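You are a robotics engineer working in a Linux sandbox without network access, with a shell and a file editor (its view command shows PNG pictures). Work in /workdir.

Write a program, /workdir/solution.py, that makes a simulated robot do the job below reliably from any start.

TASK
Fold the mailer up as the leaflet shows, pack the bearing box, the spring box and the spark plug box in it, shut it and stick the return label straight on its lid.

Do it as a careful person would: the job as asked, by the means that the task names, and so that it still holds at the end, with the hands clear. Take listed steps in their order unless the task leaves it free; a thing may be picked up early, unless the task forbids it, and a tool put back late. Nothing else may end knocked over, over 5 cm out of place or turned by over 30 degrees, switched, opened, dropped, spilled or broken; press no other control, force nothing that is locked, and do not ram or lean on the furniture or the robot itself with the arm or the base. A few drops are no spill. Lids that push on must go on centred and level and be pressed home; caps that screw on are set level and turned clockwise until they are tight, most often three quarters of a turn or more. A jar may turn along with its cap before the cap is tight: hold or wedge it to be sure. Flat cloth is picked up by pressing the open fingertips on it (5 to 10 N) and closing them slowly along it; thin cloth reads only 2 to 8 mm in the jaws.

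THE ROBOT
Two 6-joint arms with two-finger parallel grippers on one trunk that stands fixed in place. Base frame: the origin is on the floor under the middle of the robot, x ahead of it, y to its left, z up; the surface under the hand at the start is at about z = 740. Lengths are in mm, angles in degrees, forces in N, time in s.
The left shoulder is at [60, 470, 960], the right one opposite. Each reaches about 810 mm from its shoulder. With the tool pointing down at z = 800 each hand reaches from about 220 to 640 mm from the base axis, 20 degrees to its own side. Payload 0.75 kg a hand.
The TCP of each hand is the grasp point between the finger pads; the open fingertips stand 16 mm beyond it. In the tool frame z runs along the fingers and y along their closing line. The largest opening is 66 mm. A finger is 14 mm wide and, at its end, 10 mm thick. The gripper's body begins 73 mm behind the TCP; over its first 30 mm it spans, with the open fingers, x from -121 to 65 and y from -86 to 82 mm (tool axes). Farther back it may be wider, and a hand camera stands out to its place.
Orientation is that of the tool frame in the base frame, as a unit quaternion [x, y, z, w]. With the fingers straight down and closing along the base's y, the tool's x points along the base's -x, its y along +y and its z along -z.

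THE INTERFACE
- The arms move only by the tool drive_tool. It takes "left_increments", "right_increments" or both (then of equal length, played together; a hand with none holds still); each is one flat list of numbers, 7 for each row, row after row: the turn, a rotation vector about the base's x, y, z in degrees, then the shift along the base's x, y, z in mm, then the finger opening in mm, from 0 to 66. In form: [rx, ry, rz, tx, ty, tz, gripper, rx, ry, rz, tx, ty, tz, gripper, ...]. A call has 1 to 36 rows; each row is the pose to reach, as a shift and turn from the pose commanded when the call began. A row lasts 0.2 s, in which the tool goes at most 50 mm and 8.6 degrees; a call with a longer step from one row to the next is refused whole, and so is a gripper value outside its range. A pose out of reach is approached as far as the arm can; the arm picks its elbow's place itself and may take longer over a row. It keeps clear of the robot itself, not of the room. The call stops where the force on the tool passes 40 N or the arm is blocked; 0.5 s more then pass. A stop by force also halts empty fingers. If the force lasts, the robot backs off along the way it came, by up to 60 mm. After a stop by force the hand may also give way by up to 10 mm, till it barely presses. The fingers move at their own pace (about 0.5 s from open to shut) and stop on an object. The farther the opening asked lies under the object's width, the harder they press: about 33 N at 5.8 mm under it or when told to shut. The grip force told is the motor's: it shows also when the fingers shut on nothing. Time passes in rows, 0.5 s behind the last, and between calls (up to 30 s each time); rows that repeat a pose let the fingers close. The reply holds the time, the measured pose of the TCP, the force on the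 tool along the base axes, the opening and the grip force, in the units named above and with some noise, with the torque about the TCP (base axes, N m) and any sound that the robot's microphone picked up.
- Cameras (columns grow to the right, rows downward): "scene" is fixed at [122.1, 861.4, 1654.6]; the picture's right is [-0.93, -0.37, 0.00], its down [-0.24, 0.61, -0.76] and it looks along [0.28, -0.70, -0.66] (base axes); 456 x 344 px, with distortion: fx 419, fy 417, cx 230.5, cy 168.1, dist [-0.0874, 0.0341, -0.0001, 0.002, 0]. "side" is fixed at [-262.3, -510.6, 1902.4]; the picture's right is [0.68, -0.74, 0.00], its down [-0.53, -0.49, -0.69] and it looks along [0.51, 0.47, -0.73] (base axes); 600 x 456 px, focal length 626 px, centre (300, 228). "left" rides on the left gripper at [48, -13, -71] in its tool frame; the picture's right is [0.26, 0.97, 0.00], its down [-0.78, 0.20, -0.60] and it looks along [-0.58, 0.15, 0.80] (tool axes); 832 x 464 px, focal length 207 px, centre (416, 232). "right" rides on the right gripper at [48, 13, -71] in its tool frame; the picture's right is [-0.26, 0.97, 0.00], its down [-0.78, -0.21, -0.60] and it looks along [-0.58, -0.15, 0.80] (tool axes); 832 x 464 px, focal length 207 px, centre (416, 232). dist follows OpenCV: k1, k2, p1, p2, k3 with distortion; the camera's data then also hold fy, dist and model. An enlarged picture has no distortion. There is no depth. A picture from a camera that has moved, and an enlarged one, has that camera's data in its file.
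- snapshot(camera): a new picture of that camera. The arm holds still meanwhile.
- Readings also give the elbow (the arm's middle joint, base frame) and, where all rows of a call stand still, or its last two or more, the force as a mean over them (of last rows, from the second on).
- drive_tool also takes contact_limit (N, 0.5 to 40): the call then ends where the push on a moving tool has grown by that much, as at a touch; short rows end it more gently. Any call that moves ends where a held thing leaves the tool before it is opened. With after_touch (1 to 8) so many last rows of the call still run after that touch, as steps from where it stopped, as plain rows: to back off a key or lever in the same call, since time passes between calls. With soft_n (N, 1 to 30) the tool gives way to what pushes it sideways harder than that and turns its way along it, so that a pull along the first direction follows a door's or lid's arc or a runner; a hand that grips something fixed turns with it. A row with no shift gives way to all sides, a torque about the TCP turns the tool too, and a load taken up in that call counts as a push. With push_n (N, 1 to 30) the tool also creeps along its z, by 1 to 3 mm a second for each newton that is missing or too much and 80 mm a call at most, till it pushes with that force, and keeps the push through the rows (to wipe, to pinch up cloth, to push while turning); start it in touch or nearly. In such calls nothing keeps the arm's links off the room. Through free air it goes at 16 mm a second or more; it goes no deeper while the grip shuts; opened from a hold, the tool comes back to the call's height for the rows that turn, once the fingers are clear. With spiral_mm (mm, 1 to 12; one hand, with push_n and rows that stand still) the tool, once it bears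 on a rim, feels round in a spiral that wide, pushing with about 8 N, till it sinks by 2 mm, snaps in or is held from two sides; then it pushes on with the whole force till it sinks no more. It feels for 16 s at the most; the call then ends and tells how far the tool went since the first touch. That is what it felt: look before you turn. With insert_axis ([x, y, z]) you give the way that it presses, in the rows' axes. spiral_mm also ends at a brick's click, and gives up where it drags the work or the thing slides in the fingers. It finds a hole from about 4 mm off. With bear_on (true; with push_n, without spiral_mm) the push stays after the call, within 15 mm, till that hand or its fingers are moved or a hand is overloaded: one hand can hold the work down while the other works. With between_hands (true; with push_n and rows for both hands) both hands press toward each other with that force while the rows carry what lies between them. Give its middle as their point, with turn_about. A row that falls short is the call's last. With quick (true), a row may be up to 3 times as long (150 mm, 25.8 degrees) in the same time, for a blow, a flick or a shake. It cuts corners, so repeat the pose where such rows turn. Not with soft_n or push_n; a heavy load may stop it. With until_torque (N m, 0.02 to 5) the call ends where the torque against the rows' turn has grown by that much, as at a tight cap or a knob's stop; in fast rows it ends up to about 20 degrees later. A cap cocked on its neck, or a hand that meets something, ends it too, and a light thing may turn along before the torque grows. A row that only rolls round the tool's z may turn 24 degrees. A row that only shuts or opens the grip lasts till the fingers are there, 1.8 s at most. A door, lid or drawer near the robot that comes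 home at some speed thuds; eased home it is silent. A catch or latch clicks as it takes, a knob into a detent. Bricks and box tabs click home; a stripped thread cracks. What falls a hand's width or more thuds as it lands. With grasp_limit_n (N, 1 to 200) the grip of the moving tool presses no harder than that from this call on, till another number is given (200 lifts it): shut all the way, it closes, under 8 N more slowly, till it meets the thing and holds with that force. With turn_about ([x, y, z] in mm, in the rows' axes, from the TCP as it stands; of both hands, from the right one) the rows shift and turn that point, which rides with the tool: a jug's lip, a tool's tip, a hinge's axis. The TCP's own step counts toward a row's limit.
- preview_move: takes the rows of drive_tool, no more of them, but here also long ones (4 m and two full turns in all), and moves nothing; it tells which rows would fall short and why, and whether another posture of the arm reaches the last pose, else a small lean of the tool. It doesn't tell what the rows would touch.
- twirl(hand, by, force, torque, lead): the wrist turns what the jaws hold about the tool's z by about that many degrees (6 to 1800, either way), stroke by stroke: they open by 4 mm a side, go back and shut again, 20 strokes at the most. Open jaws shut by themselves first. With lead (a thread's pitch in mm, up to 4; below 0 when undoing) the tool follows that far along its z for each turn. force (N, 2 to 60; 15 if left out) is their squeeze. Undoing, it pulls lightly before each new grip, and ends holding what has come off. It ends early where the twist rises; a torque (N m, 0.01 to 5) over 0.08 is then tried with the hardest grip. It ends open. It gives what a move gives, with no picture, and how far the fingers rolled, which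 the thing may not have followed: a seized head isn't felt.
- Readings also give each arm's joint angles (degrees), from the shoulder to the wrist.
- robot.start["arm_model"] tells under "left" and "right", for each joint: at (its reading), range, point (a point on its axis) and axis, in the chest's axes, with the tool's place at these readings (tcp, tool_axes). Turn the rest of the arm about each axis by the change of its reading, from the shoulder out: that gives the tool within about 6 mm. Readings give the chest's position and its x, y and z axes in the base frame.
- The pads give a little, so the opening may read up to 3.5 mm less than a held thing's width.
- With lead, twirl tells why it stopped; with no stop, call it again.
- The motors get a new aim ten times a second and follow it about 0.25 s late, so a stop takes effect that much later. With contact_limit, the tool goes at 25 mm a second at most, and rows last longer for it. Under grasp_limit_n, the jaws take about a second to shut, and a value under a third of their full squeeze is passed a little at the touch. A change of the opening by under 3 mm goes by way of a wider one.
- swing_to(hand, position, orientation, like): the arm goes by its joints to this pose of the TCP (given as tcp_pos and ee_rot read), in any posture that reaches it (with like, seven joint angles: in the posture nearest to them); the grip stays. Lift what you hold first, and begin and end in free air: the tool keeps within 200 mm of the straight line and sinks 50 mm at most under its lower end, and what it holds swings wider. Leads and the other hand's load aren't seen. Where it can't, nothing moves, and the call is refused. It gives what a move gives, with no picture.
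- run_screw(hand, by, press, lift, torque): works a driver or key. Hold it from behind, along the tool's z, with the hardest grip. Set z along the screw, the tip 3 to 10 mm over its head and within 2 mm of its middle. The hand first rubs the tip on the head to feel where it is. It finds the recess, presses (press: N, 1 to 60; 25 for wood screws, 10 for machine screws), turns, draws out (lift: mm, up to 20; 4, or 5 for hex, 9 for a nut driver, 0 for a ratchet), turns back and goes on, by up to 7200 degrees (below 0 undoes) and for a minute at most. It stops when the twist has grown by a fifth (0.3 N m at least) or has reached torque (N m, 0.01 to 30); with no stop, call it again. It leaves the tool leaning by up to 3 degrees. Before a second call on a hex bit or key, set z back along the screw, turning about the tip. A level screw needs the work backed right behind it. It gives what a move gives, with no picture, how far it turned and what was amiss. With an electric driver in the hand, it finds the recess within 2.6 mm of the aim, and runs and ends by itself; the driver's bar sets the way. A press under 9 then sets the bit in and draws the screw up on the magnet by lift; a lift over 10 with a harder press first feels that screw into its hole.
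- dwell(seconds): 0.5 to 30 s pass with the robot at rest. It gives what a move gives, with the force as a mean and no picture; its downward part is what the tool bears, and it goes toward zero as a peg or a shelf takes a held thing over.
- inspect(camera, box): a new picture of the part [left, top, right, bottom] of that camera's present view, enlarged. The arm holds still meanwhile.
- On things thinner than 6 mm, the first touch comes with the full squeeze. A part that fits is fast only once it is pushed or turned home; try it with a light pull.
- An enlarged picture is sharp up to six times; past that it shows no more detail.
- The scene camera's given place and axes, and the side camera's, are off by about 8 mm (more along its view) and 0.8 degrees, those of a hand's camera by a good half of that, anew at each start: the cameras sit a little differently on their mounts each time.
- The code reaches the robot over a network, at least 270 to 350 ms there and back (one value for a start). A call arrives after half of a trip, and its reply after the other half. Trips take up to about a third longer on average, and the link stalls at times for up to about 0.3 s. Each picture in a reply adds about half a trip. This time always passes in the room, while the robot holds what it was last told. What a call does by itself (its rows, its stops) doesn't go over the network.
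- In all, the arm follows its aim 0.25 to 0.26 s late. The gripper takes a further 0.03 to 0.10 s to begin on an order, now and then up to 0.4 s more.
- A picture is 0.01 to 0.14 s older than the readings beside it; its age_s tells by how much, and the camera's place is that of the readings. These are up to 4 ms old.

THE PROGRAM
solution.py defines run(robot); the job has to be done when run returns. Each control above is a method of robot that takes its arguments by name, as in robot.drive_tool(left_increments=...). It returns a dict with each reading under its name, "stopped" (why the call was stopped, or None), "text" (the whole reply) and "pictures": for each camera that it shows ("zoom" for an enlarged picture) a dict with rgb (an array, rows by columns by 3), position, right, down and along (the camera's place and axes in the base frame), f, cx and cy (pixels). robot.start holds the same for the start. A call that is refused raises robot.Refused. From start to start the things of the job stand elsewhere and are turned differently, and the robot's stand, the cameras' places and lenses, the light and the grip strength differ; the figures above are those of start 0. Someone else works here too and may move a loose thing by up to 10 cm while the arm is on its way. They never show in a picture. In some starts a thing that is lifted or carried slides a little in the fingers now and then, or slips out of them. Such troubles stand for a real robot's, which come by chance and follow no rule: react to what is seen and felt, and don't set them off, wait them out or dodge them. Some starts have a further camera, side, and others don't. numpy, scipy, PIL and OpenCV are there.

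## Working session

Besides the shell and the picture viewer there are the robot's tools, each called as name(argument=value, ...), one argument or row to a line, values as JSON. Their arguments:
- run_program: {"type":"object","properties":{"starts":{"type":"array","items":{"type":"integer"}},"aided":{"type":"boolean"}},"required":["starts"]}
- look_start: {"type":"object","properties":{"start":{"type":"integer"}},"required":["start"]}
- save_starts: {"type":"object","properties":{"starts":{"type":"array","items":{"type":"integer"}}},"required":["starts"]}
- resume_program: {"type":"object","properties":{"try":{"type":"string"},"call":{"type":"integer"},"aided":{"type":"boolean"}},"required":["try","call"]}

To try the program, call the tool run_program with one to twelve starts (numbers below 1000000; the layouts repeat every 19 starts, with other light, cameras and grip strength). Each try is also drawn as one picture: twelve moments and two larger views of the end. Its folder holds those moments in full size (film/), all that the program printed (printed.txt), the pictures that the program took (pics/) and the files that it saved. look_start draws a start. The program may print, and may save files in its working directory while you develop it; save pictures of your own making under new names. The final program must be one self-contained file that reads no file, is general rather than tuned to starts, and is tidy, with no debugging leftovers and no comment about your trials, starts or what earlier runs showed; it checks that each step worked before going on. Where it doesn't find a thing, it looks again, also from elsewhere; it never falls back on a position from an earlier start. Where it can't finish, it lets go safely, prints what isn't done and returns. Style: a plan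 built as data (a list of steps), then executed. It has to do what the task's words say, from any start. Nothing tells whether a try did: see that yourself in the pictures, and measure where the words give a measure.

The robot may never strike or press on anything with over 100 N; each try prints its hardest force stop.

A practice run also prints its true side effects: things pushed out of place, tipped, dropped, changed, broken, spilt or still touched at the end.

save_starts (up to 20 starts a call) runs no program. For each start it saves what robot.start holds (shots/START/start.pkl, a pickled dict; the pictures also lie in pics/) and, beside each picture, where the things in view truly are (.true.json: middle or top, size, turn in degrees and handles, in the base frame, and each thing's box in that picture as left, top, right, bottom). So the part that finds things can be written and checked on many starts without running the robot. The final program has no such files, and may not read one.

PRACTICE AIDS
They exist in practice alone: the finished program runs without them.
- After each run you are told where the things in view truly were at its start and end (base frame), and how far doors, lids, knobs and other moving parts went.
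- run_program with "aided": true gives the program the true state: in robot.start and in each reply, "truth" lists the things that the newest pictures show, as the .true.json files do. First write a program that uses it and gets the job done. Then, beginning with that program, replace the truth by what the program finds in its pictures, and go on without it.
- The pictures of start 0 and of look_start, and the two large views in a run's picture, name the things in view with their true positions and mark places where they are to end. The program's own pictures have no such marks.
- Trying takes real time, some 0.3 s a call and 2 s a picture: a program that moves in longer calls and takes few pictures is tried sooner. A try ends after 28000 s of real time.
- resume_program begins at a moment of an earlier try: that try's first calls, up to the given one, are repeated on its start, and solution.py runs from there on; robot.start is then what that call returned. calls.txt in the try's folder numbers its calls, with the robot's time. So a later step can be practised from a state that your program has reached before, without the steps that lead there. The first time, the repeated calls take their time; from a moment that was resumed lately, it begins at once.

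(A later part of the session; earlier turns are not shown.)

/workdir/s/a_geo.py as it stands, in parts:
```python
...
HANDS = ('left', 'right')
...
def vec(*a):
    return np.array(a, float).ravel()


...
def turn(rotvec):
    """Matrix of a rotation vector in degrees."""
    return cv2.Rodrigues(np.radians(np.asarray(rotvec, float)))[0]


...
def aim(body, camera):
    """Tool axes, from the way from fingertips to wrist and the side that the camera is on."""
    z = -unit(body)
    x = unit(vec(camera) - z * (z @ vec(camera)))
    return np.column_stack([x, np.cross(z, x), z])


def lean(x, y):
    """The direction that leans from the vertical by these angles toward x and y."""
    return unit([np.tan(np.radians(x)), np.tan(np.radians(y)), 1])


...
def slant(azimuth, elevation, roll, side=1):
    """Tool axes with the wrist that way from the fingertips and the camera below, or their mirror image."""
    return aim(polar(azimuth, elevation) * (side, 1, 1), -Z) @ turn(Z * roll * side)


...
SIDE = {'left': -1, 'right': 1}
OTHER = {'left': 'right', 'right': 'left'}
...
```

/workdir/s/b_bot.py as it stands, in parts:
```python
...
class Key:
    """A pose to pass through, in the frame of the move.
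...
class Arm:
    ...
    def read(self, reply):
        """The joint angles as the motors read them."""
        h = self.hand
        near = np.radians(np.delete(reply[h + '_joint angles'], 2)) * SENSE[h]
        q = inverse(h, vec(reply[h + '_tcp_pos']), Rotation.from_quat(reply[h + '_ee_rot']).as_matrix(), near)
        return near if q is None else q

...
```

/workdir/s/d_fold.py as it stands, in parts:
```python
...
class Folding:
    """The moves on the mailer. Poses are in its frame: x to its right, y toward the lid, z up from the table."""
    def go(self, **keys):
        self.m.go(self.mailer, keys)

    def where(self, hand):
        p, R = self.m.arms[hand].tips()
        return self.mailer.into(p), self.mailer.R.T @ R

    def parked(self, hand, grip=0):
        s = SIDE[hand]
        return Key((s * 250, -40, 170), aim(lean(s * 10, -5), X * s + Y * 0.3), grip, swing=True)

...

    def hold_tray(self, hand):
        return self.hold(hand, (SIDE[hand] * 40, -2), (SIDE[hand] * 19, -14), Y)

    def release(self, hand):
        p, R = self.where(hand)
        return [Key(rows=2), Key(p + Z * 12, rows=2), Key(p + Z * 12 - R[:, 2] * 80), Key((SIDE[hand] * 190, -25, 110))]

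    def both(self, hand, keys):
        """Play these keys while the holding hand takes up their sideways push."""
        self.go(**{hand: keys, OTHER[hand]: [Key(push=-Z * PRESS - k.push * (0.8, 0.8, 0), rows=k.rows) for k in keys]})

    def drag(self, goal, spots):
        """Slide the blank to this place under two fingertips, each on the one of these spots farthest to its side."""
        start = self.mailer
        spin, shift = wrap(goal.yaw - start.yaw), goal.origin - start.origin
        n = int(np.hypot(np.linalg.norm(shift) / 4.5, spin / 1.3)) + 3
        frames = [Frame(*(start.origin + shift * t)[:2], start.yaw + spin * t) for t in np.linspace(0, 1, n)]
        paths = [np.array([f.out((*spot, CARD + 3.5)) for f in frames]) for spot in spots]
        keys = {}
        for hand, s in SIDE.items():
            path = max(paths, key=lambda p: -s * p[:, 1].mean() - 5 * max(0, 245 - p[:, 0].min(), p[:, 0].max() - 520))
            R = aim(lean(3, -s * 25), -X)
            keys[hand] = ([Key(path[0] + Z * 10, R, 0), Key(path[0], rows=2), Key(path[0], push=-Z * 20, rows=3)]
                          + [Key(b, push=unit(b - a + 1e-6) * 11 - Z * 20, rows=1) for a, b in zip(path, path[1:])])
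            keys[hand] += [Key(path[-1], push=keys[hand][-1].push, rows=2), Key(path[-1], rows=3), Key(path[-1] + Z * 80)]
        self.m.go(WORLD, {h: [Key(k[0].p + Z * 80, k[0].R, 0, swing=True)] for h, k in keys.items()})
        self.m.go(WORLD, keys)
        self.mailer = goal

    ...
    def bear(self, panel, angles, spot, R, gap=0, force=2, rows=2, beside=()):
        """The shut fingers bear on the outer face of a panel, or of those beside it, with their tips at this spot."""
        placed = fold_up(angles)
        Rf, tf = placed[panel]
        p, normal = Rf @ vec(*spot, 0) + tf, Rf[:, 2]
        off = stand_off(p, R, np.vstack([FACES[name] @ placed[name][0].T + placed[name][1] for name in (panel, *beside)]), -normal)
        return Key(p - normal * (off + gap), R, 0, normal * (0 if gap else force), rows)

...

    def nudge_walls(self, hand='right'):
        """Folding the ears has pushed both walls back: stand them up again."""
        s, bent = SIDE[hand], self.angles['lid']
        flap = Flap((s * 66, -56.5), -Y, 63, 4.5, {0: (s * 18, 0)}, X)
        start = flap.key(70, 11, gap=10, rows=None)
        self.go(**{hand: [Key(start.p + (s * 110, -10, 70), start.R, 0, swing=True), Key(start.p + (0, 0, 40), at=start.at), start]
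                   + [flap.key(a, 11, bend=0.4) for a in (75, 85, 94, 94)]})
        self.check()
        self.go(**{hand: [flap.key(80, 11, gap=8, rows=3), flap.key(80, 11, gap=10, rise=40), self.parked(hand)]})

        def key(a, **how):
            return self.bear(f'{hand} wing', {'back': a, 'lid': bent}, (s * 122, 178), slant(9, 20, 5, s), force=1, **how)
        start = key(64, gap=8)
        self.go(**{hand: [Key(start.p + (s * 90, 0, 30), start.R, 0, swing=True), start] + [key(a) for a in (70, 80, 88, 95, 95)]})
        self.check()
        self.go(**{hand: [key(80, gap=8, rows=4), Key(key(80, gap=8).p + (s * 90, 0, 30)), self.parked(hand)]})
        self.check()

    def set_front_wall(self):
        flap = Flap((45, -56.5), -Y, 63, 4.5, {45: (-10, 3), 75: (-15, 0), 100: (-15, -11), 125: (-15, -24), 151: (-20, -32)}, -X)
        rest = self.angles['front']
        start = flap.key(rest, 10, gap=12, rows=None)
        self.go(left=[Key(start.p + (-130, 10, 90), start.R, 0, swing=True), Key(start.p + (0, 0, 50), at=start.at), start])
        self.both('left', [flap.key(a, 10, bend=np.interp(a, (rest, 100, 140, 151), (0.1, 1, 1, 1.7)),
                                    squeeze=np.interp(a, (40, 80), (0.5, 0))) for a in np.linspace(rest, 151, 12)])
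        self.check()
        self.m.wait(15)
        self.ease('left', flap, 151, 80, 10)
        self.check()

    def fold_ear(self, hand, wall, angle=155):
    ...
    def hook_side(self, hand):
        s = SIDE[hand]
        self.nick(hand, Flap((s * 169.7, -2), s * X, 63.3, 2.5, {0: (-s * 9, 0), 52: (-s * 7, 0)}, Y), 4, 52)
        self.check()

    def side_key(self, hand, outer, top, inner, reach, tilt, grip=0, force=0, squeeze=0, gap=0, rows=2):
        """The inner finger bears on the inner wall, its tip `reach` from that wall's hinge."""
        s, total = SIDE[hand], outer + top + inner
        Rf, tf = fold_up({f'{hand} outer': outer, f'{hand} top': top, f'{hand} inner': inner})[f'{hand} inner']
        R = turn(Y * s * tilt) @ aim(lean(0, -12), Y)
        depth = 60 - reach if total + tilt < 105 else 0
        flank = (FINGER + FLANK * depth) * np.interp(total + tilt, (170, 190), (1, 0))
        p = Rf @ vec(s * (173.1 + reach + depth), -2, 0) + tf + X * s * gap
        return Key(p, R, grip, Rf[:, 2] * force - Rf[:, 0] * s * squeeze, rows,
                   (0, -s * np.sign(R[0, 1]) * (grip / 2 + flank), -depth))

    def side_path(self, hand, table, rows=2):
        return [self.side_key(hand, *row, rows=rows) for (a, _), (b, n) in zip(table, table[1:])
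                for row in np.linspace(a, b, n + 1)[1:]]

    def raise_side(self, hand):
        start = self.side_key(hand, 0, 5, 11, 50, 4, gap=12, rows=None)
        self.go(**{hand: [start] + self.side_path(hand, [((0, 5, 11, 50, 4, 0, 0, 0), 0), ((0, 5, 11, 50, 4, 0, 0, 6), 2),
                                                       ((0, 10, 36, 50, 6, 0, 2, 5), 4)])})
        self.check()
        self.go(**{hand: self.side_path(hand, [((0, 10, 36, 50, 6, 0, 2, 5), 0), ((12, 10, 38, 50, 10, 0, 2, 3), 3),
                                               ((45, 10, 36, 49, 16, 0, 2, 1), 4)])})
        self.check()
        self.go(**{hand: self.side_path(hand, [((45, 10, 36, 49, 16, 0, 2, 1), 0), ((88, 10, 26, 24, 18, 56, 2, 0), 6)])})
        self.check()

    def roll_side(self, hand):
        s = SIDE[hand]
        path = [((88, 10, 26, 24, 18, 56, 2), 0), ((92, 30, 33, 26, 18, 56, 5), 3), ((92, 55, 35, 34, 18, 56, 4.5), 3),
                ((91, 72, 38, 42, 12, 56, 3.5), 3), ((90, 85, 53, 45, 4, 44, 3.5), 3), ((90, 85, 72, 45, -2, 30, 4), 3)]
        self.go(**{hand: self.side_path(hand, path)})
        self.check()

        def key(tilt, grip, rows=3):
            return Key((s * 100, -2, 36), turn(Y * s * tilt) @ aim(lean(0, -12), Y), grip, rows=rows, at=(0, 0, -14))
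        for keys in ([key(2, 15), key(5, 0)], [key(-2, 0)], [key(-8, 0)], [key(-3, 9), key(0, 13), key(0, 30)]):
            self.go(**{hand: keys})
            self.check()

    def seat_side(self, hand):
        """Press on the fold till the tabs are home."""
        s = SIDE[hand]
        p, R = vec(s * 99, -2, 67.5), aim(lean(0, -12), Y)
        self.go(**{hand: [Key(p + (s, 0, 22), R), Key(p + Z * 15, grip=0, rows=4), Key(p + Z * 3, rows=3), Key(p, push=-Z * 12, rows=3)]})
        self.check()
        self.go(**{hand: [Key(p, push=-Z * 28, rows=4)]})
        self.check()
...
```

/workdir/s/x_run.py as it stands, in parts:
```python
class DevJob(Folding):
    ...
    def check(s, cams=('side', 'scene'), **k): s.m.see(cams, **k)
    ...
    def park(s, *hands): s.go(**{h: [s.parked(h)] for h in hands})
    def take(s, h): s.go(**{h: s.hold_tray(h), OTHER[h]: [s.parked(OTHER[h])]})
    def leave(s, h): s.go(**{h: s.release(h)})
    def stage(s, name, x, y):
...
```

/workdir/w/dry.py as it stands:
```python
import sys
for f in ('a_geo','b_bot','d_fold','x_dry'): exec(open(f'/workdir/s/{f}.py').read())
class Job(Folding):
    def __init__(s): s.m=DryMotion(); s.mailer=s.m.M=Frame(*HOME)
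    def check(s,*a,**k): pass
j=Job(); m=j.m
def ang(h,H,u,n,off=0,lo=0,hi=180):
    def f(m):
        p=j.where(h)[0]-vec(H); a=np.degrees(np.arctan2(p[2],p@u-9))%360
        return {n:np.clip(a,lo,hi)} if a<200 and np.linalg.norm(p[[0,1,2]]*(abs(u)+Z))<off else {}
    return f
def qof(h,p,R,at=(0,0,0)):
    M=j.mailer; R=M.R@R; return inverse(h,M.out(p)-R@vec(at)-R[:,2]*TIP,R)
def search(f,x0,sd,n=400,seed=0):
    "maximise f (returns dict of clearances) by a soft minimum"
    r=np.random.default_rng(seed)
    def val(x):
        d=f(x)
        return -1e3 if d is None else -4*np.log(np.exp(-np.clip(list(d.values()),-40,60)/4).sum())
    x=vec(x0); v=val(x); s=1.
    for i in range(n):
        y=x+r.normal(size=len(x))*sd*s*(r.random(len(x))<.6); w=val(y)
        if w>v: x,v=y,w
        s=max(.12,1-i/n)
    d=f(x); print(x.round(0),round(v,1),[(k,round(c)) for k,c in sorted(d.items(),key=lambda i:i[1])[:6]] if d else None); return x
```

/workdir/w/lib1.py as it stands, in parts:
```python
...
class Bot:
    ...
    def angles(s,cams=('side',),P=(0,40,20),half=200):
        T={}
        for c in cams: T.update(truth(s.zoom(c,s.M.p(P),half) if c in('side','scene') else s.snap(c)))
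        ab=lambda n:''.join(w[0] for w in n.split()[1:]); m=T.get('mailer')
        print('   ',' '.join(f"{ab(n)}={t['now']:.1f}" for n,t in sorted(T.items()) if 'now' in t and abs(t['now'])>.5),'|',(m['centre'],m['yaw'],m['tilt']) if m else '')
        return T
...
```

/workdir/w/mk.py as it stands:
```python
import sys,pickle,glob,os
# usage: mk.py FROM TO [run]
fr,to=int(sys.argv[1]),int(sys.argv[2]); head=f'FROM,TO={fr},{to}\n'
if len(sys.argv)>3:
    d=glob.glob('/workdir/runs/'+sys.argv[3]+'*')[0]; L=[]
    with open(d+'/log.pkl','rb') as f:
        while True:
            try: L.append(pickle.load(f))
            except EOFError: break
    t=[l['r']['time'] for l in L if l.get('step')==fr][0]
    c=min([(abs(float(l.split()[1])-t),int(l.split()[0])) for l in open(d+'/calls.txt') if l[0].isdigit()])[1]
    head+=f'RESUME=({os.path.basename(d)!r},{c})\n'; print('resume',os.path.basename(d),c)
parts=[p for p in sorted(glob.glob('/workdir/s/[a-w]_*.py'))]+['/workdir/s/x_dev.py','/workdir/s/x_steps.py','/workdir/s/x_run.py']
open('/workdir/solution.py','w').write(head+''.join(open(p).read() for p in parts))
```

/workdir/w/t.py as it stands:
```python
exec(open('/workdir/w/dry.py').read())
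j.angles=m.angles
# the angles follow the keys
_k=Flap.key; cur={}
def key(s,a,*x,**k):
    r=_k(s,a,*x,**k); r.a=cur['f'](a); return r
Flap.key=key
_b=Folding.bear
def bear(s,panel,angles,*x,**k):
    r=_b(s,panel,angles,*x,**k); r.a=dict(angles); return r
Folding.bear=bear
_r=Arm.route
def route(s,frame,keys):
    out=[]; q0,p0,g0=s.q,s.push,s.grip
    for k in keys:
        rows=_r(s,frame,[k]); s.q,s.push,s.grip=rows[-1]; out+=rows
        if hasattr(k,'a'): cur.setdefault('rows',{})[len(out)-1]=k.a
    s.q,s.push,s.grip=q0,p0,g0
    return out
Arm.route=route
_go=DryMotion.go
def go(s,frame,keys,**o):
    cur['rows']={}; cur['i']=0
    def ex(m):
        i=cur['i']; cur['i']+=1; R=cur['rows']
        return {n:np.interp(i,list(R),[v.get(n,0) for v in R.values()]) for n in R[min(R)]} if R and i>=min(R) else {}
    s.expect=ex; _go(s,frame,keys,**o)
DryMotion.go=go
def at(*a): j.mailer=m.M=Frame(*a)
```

resume_program(
  try="049_start0",
  call=103,
  aided=true,
)

```text
start 0: the program ran to its end; ended at 440 s after 46 calls; force stops 0; side effects: none; picture: runs/052_start0/film.png
truly, at the start (base frame, mm): mailer middle [374.0, -22.0, 741.0], turned -84.0 degrees; bearing box middle [595.0, 392.0, 749.0], turned -48.0 degrees; mailer inside top [378.0, -21.0, 743.0], turned -84.0 degrees; spring box middle [424.0, 280.0, 749.0], turned 48.0 degrees; spark plug box middle [605.0, 232.0, 751.0], turned 101.0 degrees; return label middle [554.0, -312.0, 815.0], turned -120.0 degrees; mailer front wall middle [287.0, -30.0, 741.0], turned to 0.0 degrees (shut 90.0, open 0.0); mailer right outer wall middle [388.0, -156.0, 741.0], turned to -0.0 degrees (shut 90.0, open 0.0); mailer right front ear middle [300.0, -155.0, 741.0], turned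 to -0.0 degrees (shut 90.0, open 0.0); mailer right wall top middle [391.0, -191.0, 741.0], turned to 0.0 degrees (shut 90.0, open 0.0); mailer back wall middle [462.0, -13.0, 741.0], turned to -0.0 degrees (shut 90.0, open 0.0); mailer right back ear middle [473.0, -138.0, 741.0], turned to 0.0 degrees (shut 90.0, open 0.0); mailer right inner wall middle [394.0, -225.0, 741.0], turned to 0.0 degrees (shut 90.0, open 0.0); mailer left front ear middle [276.0, 94.0, 741.0], turned to -0.0 degrees (shut 90.0, open 0.0); mailer left outer wall middle [361.0, 113.0, 741.0], turned to -0.0 degrees (shut 90.0, open 0.0); mailer left back ear middle [448.0, 111.0, 741.0], turned to 0.0 degrees (shut 90.0, open 0.0)
truly, at the end (base frame, mm): mailer middle [380.0, 21.0, 741.0], turned -85.0 degrees; bearing box middle [595.0, 392.0, 749.0], turned -48.0 degrees; mailer inside top [384.0, 21.0, 743.0], turned -85.0 degrees; spring box middle [408.0, 439.0, 749.0], turned 47.0 degrees; spark plug box middle [505.0, 467.0, 751.0], turned 100.0 degrees; return label middle [554.0, -312.0, 815.0], turned -120.0 degrees; mailer left lid wing middle [432.0, 141.0, 860.0], turned to 1.2 degrees (shut 90.0, open 0.0); mailer right lid wing middle [450.0, -89.0, 860.0], turned to 1.3 degrees (shut 90.0, open 0.0); mailer left inner wall middle [364.0, 224.0, 742.0], turned to 0.3 degrees (shut 90.0, open 0.0); mailer right wall top middle [388.0, -79.0, 805.0], turned to 90.1 degrees (shut 90.0, open 0.0); mailer left front ear middle [308.0, 140.0, 771.0], turned to -12.5 degrees (shut 90.0, open 0.0); mailer left wall top middle [367.0, 190.0, 742.0], turned to -0.3 degrees (shut 90.0, open 0.0); mailer right front ear middle [356.0, -82.0, 772.0], turned to 89.5 degrees (shut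 90.0, open 0.0); mailer right outer wall middle [388.0, -82.0, 773.0], turned to 89.5 degrees (shut 90.0, open 0.0); mailer left outer wall middle [369.0, 155.0, 742.0], turned to 0.6 degrees (shut 90.0, open 0.0); mailer right inner wall middle [388.0, -75.0, 774.0], turned to 89.3 degrees (shut 90.0, open 0.0)
truly, parts that move: mailer front wall turns from 90 (shut) to 0 (open) degrees: 0 at the start, 0 to 88.4 on the way, 88.2 at the end; mailer right outer wall turns from 90 (shut) to 0 (open) degrees: -0 at the start, -0 to 90.4 on the way, 89.5 at the end; mailer right front ear turns from 90 (shut) to 0 (open) degrees: -0 at the start, -0 to 92.8 on the way, 89.5 at the end; mailer right wall top turns from 90 (shut) to 0 (open) degrees: 0 at the start, -0.1 to 97.7 on the way, 90.1 at the end; mailer back wall turns from 90 (shut) to 0 (open) degrees: -0 at the start, -0 to 87.2 on the way, 87.2 at the end; mailer right back ear turns from 90 (shut) to 0 (open) degrees: 0 at the start, 0 to 92.4 on the way, 89.5 at the end; mailer right inner wall turns from 90 (shut) to 0 (open) degrees: 0 at the start, 0 to 109.2 on the way, 89.3 at the end; mailer left front ear turns from 90 (shut) to 0 (open) degrees: -0 at the start, -12.6 to -0 on the way, -12.5 at the end
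    lfe=-13 lbe=-12 front=88 back=87 rfe=93 | ([378.0, 21.0, 741.0], -86.0, 0) [374.   21.9 -86.1]
== 22 hook_side right
t368 r[247,-2,0] e[0,0,-1]
t374 r[249,-1,28] e[0,1,1] l[-73,-8,4] e[1,0,-1]
    ri=8 lfe=-13 lbe=-12 rt=7 front=88 back=87 | ([378.0, 21.0, 741.0], -86.0, 0) 
== 23 raise_side right
t380 r[226,-2,32] e[0,-2,-2]
    ri=20 lfe=-13 rt=18 lbe=-12 front=88 back=87 | ([378.0, 22.0, 741.0], -86.0, 0) 
t384 r[162,-2,99] e[1,0,0]
    ri=23 rt=23 lfe=-13 lbe=-12 front=88 ro=43 back=87 | ([378.0, 22.0, 741.0], -86.0, 0) 
t388 r[126,-3,82] e[-2,-1,1] g56
    ri=24 rt=58 ro=62 lfe=-13 rfe=93 rbe=92 lbe=-12 front=88 | ([378.0, 22.0, 741.0], -86.0, 0) 
== 24 roll_side right
t397 r[95,0,24] e[2,2,-1] g30
    ri=64 ro=89 rt=98 rfe=89 rbe=89 lfe=-13 lbe=-12 front=88 | ([378.0, 22.0, 741.0], -86.0, 0) 
t400 r[97,0,26] e[-2,-1,4] g11
    ri=109 ro=90 rt=68 rfe=90 rbe=90 lfe=-13 lbe=-12 front=88 | ([378.0, 22.0, 741.0], -86.0, 0) 
t403 r[98,0,26] e[-2,-1,4] g9
    ri=109 ro=90 rt=71 rfe=90 rbe=90 lfe=-13 lbe=-12 front=88 | ([378.0, 22.0, 741.0], -86.0, 0) 
t405 r[100,1,27] e[-2,0,4] g12 heard: click, click
    ri=100 ro=90 rt=80 rfe=90 rbe=90 lfe=-13 lbe=-12 front=88 | ([379.0, 22.0, 742.0], -85.0, 0) 
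t410 r[99,1,23] e[-1,0,1] g30
    ri=100 ro=90 rt=79 rfe=90 rbe=90 lfe=-13 lbe=-12 front=88 | ([379.0, 22.0, 741.0], -85.0, 0) 
== 25 seat_side right
t414 r[98,-3,67] e[-1,-1,0]
    rt=80 ri=99 ro=90 rfe=90 rbe=90 lfe=-13 lbe=-12 front=88 | ([379.0, 22.0, 741.0], -85.0, 0) 
t417 r[98,-3,66] e[-1,-1,-1]
    rt=90 ri=91 ro=90 rfe=90 rbe=90 lfe=-13 lbe=-12 front=88 | ([379.0, 22.0, 741.0], -85.0, 0) 
    rt=90 ri=90 ro=90 rfe=90 rbe=90 lfe=-12 lbe=-12 front=88 | ([379.0, 22.0, 741.0], -85.0, 0) 
t431 r[98,-1,108] e[-1,1,1]
    rt=90 lfe=-12 lbe=-12 ri=89 ro=90 front=88 rfe=90 | ([379.0, 22.0, 741.0], -85.0, 0) 
== 26 leave left
t436 l[-190,-25,109] e[0,0,-1]
== 27 park left right
t439 l[-251,-39,170] e[-1,1,0] r[250,-39,172] e[0,1,2]
== 28 locate
    rt=90 lfe=-12 rfe=90 ro=90 ri=89 | ([380.0, 21.0, 741.0], -85.0, 0) [376.3  21.6 -85.5]
```

```bash
cd /workdir
python3 - <<'E'
s=open('s/d_fold.py').read()
a=s.index("    def hold_tray(self"); b=s.index("    def drag(self")
s=s[:a]+'''    def release(self, hand):
        p, R = self.where(hand)
        return [Key(rows=2), Key(p + Z * 12, rows=2), Key(p + Z * 12 - R[:, 2] * 80), Key((SIDE[hand] * 190, -25, 110))]

    def clamp(self, hand):
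        """Take the front wall in the jaws and press the tray to the table with it."""
        s = SIDE[hand]
        p, R = vec(s * 42, -56.5, 45), aim(lean(s * 36, 0), -s * X)
        return [Key((s * 190, -60, 150), R, 44, swing=True), Key(p + (s * 25, -4, 45)), Key(p - Y * 4), Key(p, grip=0, rows=5),
                Key(rows=2), Key(push=-Z * 15, rows=3)]

    def unclamp(self, hand):
        s, p = SIDE[hand], self.where(hand)[0]
        return [Key(rows=3), Key(grip=24, rows=3), Key(p + (s * 25, 0, 45), rows=4), Key((s * 190, -60, 150)), self.parked(hand)]

    def both(self, hand, keys):
        """Play these keys while the holding hand takes up their sideways push."""
        press = Z * self.m.arms[OTHER[hand]].push[2]
        self.go(**{hand: keys, OTHER[hand]: [Key(push=press - k.push * (0.8, 0.8, 0), rows=k.rows) for k in keys]})

'''+s[b:]
a=s.index("    def nudge_walls(self"); b=s.index("    def set_front_wall(self")
s=s[:a]+'''    def nudge_back_wall(self, hand):
        """Folding the ears has pushed the back wall out: stand it up again."""
        s = SIDE[hand]

        def key(a, **how):
            return self.bear(f'{hand} wing', {'back': a, 'lid': 3}, (s * 122, 178), slant(9, 20, 5, s), force=1, **how)
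        start, end = key(66, gap=8), key(82, gap=8, rows=4)
        self.go(**{hand: [Key(start.p + (s * 90, 0, 30), start.R, 0, swing=True), start] + [key(a) for a in (72, 80, 88, 93, 93)]
                   + [end, Key(end.p + (s * 90, 0, 30)), self.parked(hand)]})
        self.check()

'''+s[b:]
a=s.index("    def raise_side(self")
s=s[:a]+'''    def raise_side(self, hand):
        s = SIDE[hand]
        start = self.side_key(hand, 0, 5, 11, 50, 4, gap=12, rows=None)
        self.go(**{hand: [start]})
        self.both(hand, self.side_path(hand, [((0, 5, 11, 50, 4, 0, 0, 0), 0), ((0, 5, 11, 50, 4, 0, 0, 6), 2),
                                              ((0, 18, 26, 50, 6, 0, 2, 5), 4), ((12, 20, 26, 50, 10, 0, 2, 3), 3),
                                              ((45, 22, 24, 49, 16, 0, 2, 1), 4)]))
        self.check()
        self.both(hand, self.side_path(hand, [((45, 22, 24, 49, 16, 0, 2, 1), 0), ((86, 26, 24, 36, 18, 56, 3, 0), 6)]))
        self.check()

    def roll_side(self, hand):
        s = SIDE[hand]
        path = [((86, 26, 24, 36, 18, 56, 3), 0), ((91, 50, 26, 38, 18, 56, 4), 3),
                ((91, 80, 28, 42, 12, 56, 3.5), 3), ((90, 90, 48, 45, 4, 44, 3.5), 3), ((90, 88, 70, 45, -2, 30, 4), 3)]
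        self.go(**{hand: self.side_path(hand, path)})
        self.check()

        def key(tilt, grip, rows=3):
            return Key((s * 100, -2, 36), turn(Y * s * tilt) @ aim(lean(0, -12), Y), grip, rows=rows, at=(0, 0, -14))
        self.go(**{hand: [key(2, 15), key(5, 0), key(5, 0, 1), key(-9, 0, 5), key(-9, 0, 2), key(-3, 9), key(0, 13), key(0, 30)]})
        self.check()

    def seat_side(self, hand):
        """Press on the fold till the tabs are home."""
        s = SIDE[hand]
        p, R = vec(s * 99, -2, 67.5), aim(lean(0, -12), Y)
        self.go(**{hand: [Key(p + (s, 0, 22), R), Key(p + Z * 15, grip=0, rows=4), Key(p + Z * 3, rows=3), Key(p, push=-Z * 28, rows=6),
                          Key(push=-Z * 28, rows=6), Key(p + Z * 2, rows=3), Key(p + (s * 20, 0, 50)), self.parked(hand)]})
        self.check()
'''
open('s/d_fold.py','w').write(s)
s=open('s/x_run.py').read()
s=s.replace("    def take(s, h): s.go(**{h: s.hold_tray(h), OTHER[h]: [s.parked(OTHER[h])]})\n","    def take(s, h): s.go(**{h: s.clamp(h), OTHER[h]: [s.parked(OTHER[h])]})\n    def drop(s, h): s.go(**{h: s.unclamp(h)})\n")
open('s/x_run.py','w').write(s)
E
cat > s/x_steps.py <<'E'
START = 0
STEPS = [('stage', 'spring box', 400, 440), ('stage', 'spark plug box', 500, 470), ('move', 355, 50, -69), ('park', 'left', 'right'), ('locate',),
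         ('front_wall',), ('back_wall',), ('set_back_wall',), ('set_front_wall',), ('leave', 'right'), ('park', 'left', 'right'), ('locate',),
         ('move', 370, 20, -92), ('park', 'left', 'right'), ('locate',),
         ('take', 'left'), ('fold_ear', 'right', 'front'), ('fold_ear', 'right', 'back'), ('drop', 'left'), ('locate',),
         ('take', 'right'), ('fold_ear', 'left', 'front'), ('fold_ear', 'left', 'back'), ('nudge_back_wall', 'left'), ('locate',),
         ('hook_side', 'left'), ('raise_side', 'left'), ('roll_side', 'left'), ('seat_side', 'left'), ('drop', 'right'), ('locate',),
         ('take', 'left'), ('hook_side', 'right'), ('raise_side', 'right'), ('roll_side', 'right'), ('seat_side', 'right'), ('drop', 'left'), ('locate',),
]
E
cat > w/t2.py <<'E'
exec(open('/workdir/w/t.py').read())
_s=Folding.side_key
def sk(s,h,o,t,i,*x,**k):
    r=_s(s,h,o,t,i,*x,**k); r.a={h+' outer':o,h+' top':t,h+' inner':i}; return r
Folding.side_key=sk
m.wait=lambda t:None
at(374,22,-87)
m.angles.update({'front':88,'back':87,'lid':2})
m.limit=-99; j.go(right=[j.parked('right')],left=[j.parked('left')]); m.limit=12
for h in HANDS[::-1]:
  o=OTHER[h]; print('clamp',o); j.go(**{o:j.clamp(o)})
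  for w in ('front','back'):
    print('ear',h,w); j.fold_ear(h,w); m.angles[f'{h} {w} ear']=92
  j.go(**{h:[j.parked(h)]})
  if h=='right': j.go(**{o:j.unclamp(o)})
print('nudge'); j.nudge_back_wall('left'); m.angles.update(back=87,lid=2)
for h in HANDS:
  o=OTHER[h]
  if h=='right': j.go(**{o:j.clamp(o)})
  cur['f']=lambda a:{h+' top':a}
  print('side',h); j.hook_side(h); j.raise_side(h); j.roll_side(h); m.angles.update({h+' top':90,h+' inner':90}); j.seat_side(h); j.go(**{o:j.unclamp(o)})
E
python3 w/t2.py | sed 's/[lr].fing\/front=-*[0-9]*@[0-9]*//'
```

```text
clamp left
#1 n47 
ear right front
#2 n44  r.fing/rfront ear=-1@28 r.fing/front=1@43 r.rail/rback ear=8@43 r.rail/rwing=11@42
#3 n13  r.fing/rfront ear=1@2 r.fing/front=3@0 r.rail/rback ear=8@0 r.rail/rwing=11@1 r.cube/rinner=12@0
ear right back
#4 n68  r.fing/rback ear=-1@46 r.rail/rwing=3@67 r.fing/rfront ear=4@65 r.d405/rwing=7@57 r.cube/rtop=8@67 r.cube/router=8@67
#5 n13  r.fing/rback ear=1@1 r.fing/rfront ear=3@1 r.rail/rwing=4@0 r.d405/rwing=7@8 r.cube/rtop=8@0 r.cube/router=8@0
#6 n22 
#7 n44 
clamp right
#8 n48 
ear left front
#9 n58  l.fing/lfront ear=-0@38 l.fing/front=1@57 l.rail/lback ear=8@57 l.rail/lwing=11@56
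#10 n13  l.fing/lfront ear=1@4 l.fing/front=3@0 l.rail/lback ear=8@0 l.rail/lwing=11@1 l.cube/linner=12@0
ear left back
#11 n38  l.fing/lback ear=-1@16 l.rail/lwing=3@37 l.fing/lfront ear=4@35 l.d405/lwing=7@27 l.cube/ltop=8@37 l.cube/louter=8@37
#12 n13  l.fing/lback ear=1@0 l.fing/lfront ear=3@1 l.rail/lwing=4@0 l.d405/lwing=7@8 l.cube/ltop=8@0 l.cube/louter=8@0
#13 n20 
nudge
#14 n50  l.fing/lwing=-0@21 r.rail/lid=11@25 r.rail/rwing=11@25
side left
#15 n19 
#16 n25  l.fing/linner=-2@9
#17 n4  l.fing/linner=6@1
#18 n26  l.fing/linner=-2@4
#19 n12 l.fing/linner=-6@0 
#20 n24  l.fing/linner=-4@0 l.fing/louter=2@23 l.fing/ltop=2@23 l.fing/lfront ear=7@23 l.fing/lback ear=8@23 l.cube/lid=10@21
#21 n23 l.fing/linner=-10@8 l.fing/louter=-9@12 l.fing/ltop=-9@12 l.fing/lfront ear=-4@5 l.fing/lback ear=-4@6  l.cube/lid=7@12
#22 n38  l.fing/louter=1@15 l.fing/ltop=1@15 l.fing/linner=1@15 l.cube/lid=9@0 l.cube/lwing=9@0 l.cube/tuck=11@2
#23 n45 
#24 n47  l.fing/ltop=9@44 l.fing/linner=9@44
side right
#25 n19  l.fing/ltop=9@0 l.fing/linner=9@0
#26 n25  r.fing/rinner=-2@9 l.fing/ltop=9@23 l.fing/linner=9@23
#27 n4  r.fing/rinner=6@1 l.fing/ltop=9@0 l.fing/linner=9@0
#28 n26  r.fing/rinner=-2@4 l.fing/ltop=9@24 l.fing/linner=9@24
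#29 n12 r.fing/rinner=-6@0  l.fing/ltop=9@10 l.fing/linner=9@10
#30 n24 r.fing/rinner=-4@0  r.fing/router=2@23 r.fing/rtop=2@23 r.fing/rfront ear=7@23 r.fing/rback ear=7@23 l.fing/ltop=9@0
#31 n23 r.fing/rinner=-10@8 r.fing/router=-9@11 r.fing/rtop=-9@11 r.fing/rfront ear=-4@5 r.fing/rback ear=-4@5  r.cube/lid=7@10
#32 n38  r.fing/router=1@16 r.fing/rtop=1@16 r.fing/rinner=1@16 l.fing/ltop=9@0 l.fing/linner=9@0 r.cube/lid=9@0
#33 n44  l.fing/ltop=9@5 l.fing/linner=9@5
```

```bash
cd /workdir && sed -i "s/Key((s \* 100, -2, 36)/Key((s * 100, -5, 36)/; s/vec(s \* 99, -2, 67.5)/vec(s * 99, -6, 67.5)/; s/(173.1 + reach + depth), -2, 0)/(173.1 + reach + depth), -4, 0)/" s/d_fold.py && python3 w/mk.py 15 99 049
```

```text
resume 049_start0 68
```

resume_program(
  try="049_start0",
  call=68,
  aided=true,
)

```text
start 0: the program ran to its end; ended at 561 s after 100 calls; force stops 0; side effects: none; picture: runs/053_start0/film.png
truly, at the start (base frame, mm): mailer middle [374.0, -22.0, 741.0], turned -84.0 degrees; bearing box middle [595.0, 392.0, 749.0], turned -48.0 degrees; mailer inside top [378.0, -21.0, 743.0], turned -84.0 degrees; spring box middle [424.0, 280.0, 749.0], turned 48.0 degrees; spark plug box middle [605.0, 232.0, 751.0], turned 101.0 degrees; return label middle [554.0, -312.0, 815.0], turned -120.0 degrees; mailer front wall middle [287.0, -30.0, 741.0], turned to 0.0 degrees (shut 90.0, open 0.0); mailer right outer wall middle [388.0, -156.0, 741.0], turned to -0.0 degrees (shut 90.0, open 0.0); mailer right front ear middle [300.0, -155.0, 741.0], turned to -0.0 degrees (shut 90.0, open 0.0); mailer right wall top middle [391.0, -191.0, 741.0], turned to 0.0 degrees (shut 90.0, open 0.0); mailer back wall middle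 [462.0, -13.0, 741.0], turned to -0.0 degrees (shut 90.0, open 0.0); mailer right back ear middle [473.0, -138.0, 741.0], turned to 0.0 degrees (shut 90.0, open 0.0); mailer right inner wall middle [394.0, -225.0, 741.0], turned to 0.0 degrees (shut 90.0, open 0.0); mailer left front ear middle [276.0, 94.0, 741.0], turned to -0.0 degrees (shut 90.0, open 0.0); mailer left outer wall middle [361.0, 113.0, 741.0], turned to -0.0 degrees (shut 90.0, open 0.0); mailer left back ear middle [448.0, 111.0, 741.0], turned to 0.0 degrees (shut 90.0, open 0.0)
truly, at the end (base frame, mm): mailer middle [381.0, 22.0, 741.0], turned -87.0 degrees; bearing box middle [595.0, 392.0, 749.0], turned -48.0 degrees; spring box middle [408.0, 439.0, 749.0], turned 47.0 degrees; spark plug box middle [505.0, 467.0, 751.0], turned 100.0 degrees; return label middle [554.0, -312.0, 815.0], turned -120.0 degrees; mailer left lid wing middle [437.0, 141.0, 860.0], turned to 1.1 degrees (shut 90.0, open 0.0); mailer right lid wing middle [451.0, -89.0, 860.0], turned to 0.0 degrees (shut 90.0, open 0.0); mailer left wall top middle [375.0, 122.0, 804.0], turned to 92.4 degrees (shut 90.0, open 0.0); mailer left outer wall middle [375.0, 125.0, 773.0], turned to 89.6 degrees (shut 90.0, open 0.0); mailer left front ear middle [344.0, 120.0, 772.0], turned to 89.5 degrees (shut 90.0, open 0.0); mailer right front ear middle [356.0, -80.0, 772.0], turned to 89.5 degrees (shut 90.0, open 0.0); mailer right outer wall middle [388.0, -81.0, 773.0], turned to 89.6 degrees (shut 90.0, open 0.0); mailer left inner wall middle [375.0, 118.0, 773.0], turned to 87.0 degrees (shut 90.0, open 0.0); mailer left back ear middle [408.0, 124.0, 773.0], turned to 89.5 degrees (shut 90.0, open 0.0); mailer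 right back ear middle [421.0, -76.0, 773.0], turned to 89.5 degrees (shut 90.0, open 0.0); mailer tuck flap middle [448.0, 26.0, 942.0], turned to -0.5 degrees (shut 90.0, open 0.0)
truly, parts that move: mailer front wall turns from 90 (shut) to 0 (open) degrees: 0 at the start, 0 to 147.9 on the way, 90.3 at the end; mailer right outer wall turns from 90 (shut) to 0 (open) degrees: -0 at the start, -0 to 90.4 on the way, 89.6 at the end; mailer right front ear turns from 90 (shut) to 0 (open) degrees: -0 at the start, -27.8 to 152.4 on the way, 89.5 at the end; mailer right wall top turns from 90 (shut) to 0 (open) degrees: 0 at the start, -0.2 to 98.1 on the way, 91.5 at the end; mailer back wall turns from 90 (shut) to 0 (open) degrees: -0 at the start, -0 to 147.1 on the way, 86.7 at the end; mailer right back ear turns from 90 (shut) to 0 (open) degrees: 0 at the start, -26.3 to 152.8 on the way, 89.5 at the end; mailer right inner wall turns from 90 (shut) to 0 (open) degrees: 0 at the start, 0 to 99.2 on the way, 87.9 at the end; mailer left front ear turns from 90 (shut) to 0 (open) degrees: -0 at the start, -27.8 to 152.7 on the way, 89.5 at the end
.0, 742.0], -86.0, 0) [376.5  21.6 -85.9]
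== 25 hook_side left
t432 l[-248,-2,1] e[-1,0,-1]
t438 l[-249,-2,26] e[0,0,0] r[40,-59,44] e[-1,-2,-1] g3
    li=10 front=91 rfe=91 lt=6 rbe=91 back=87 | ([379.0, 21.0, 741.0], -87.0, 0) 
== 26 raise_side left
t440 l[-254,-1,6] e[0,1,0]
t447 l[-159,-3,100] e[0,1,1] r[40,-59,44] e[-1,-2,-1] g3
    li=24 front=90 rfe=91 lt=20 lo=47 rbe=91 lfe=91 lbe=95 | ([379.0, 21.0, 741.0], -86.0, 0) 
t451 l[-113,-4,86] e[2,0,1] g57 r[40,-58,44] e[-1,-2,-1] g3
    li=28 lt=39 front=90 rfe=91 lo=77 lfe=91 lbe=95 rbe=91 | ([379.0, 21.0, 741.0], -86.0, 0) 
== 27 roll_side left
t458 l[-95,-3,23] e[-2,1,-1] g30
    li=62 lo=89 lt=98 lfe=90 lbe=90 front=90 rfe=91 rbe=91 back=87 | ([379.0, 21.0, 741.0], -86.0, 0) 
t465 l[-99,-3,23] e[1,-1,0] g30 heard: click, click
    li=99 lo=90 lfe=90 lt=80 lbe=90 front=90 rfe=91 rbe=91 | ([380.0, 21.0, 742.0], -87.0, 0) 
== 28 seat_side left
t475 l[-249,-39,169] e[1,1,-1]
    front=90 rfe=91 rbe=91 back=87 lfe=90 li=87 lt=92 | ([380.0, 21.0, 741.0], -87.0, 0) 
== 29 drop right
t487 r[251,-39,170] e[1,1,0]
== 30 locate
    lt=92 lfe=90 lo=90 rfe=91 li=87 lbe=90 | ([380.0, 21.0, 741.0], -87.0, 0) [376.1  21.7 -86.6]
== 31 take left
t500 l[-42,-57,44] e[0,-1,-1] g3 r[250,-39,171] e[0,1,1]
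== 32 hook_side right
t505 r[247,-2,1] e[0,0,-1]
t511 r[249,0,27] e[0,2,0] l[-42,-58,44] e[0,-2,-1] g3
    ri=7 front=90 lfe=90 lt=92 li=87 lo=90 rt=8 lbe=90 back=87 | ([379.0, 22.0, 742.0], -87.0, 0) 
== 33 raise_side right
t514 r[254,0,8] e[0,2,1]
t520 r[158,-3,101] e[-2,1,3] l[-42,-58,44] e[0,-2,-1] g3
    front=90 lfe=90 lt=92 li=87 lo=90 ro=47 lbe=90 rfe=91 rbe=91 ri=19 rt=24 | ([380.0, 22.0, 742.0], -86.0, 0) 
t524 r[113,-4,86] e[-3,0,1] g56 l[-42,-58,44] e[0,-2,-1] g3
    ri=22 rt=48 front=90 lfe=90 ro=74 lt=92 li=87 rfe=91 lo=90 rbe=91 | ([380.0, 22.0, 741.0], -87.0, 0) 
== 34 roll_side right
t531 r[94,-2,24] e[1,2,0] g30
    ri=63 ro=89 rt=98 rfe=90 rbe=90 front=90 lfe=90 lt=92 li=87 lo=90 | ([380.0, 22.0, 741.0], -87.0, 0) 
t538 r[100,-2,24] e[0,1,2] g30 heard: click, click
    ro=90 rt=80 rfe=90 rbe=90 front=90 lfe=90 lt=92 li=87 lo=90 lbe=90 ri=99 | ([380.0, 22.0, 742.0], -87.0, 0) 
== 35 seat_side right
t548 r[247,-39,171] e[-3,1,1]
    front=90 lfe=90 lt=92 li=87 lo=90 lbe=90 back=87 rfe=90 | ([380.0, 22.0, 741.0], -87.0, 0) 
== 36 drop left
t560 l[-250,-39,170] e[0,1,0]
== 37 locate
    lt=92 rt=92 lo=90 lfe=90 rfe=90 ro=90 li=87 ri=88 lbe=90 rbe=90 | ([381.0, 22.0, 741.0], -87.0, 0) [377.3  22.7 -86.5]
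```

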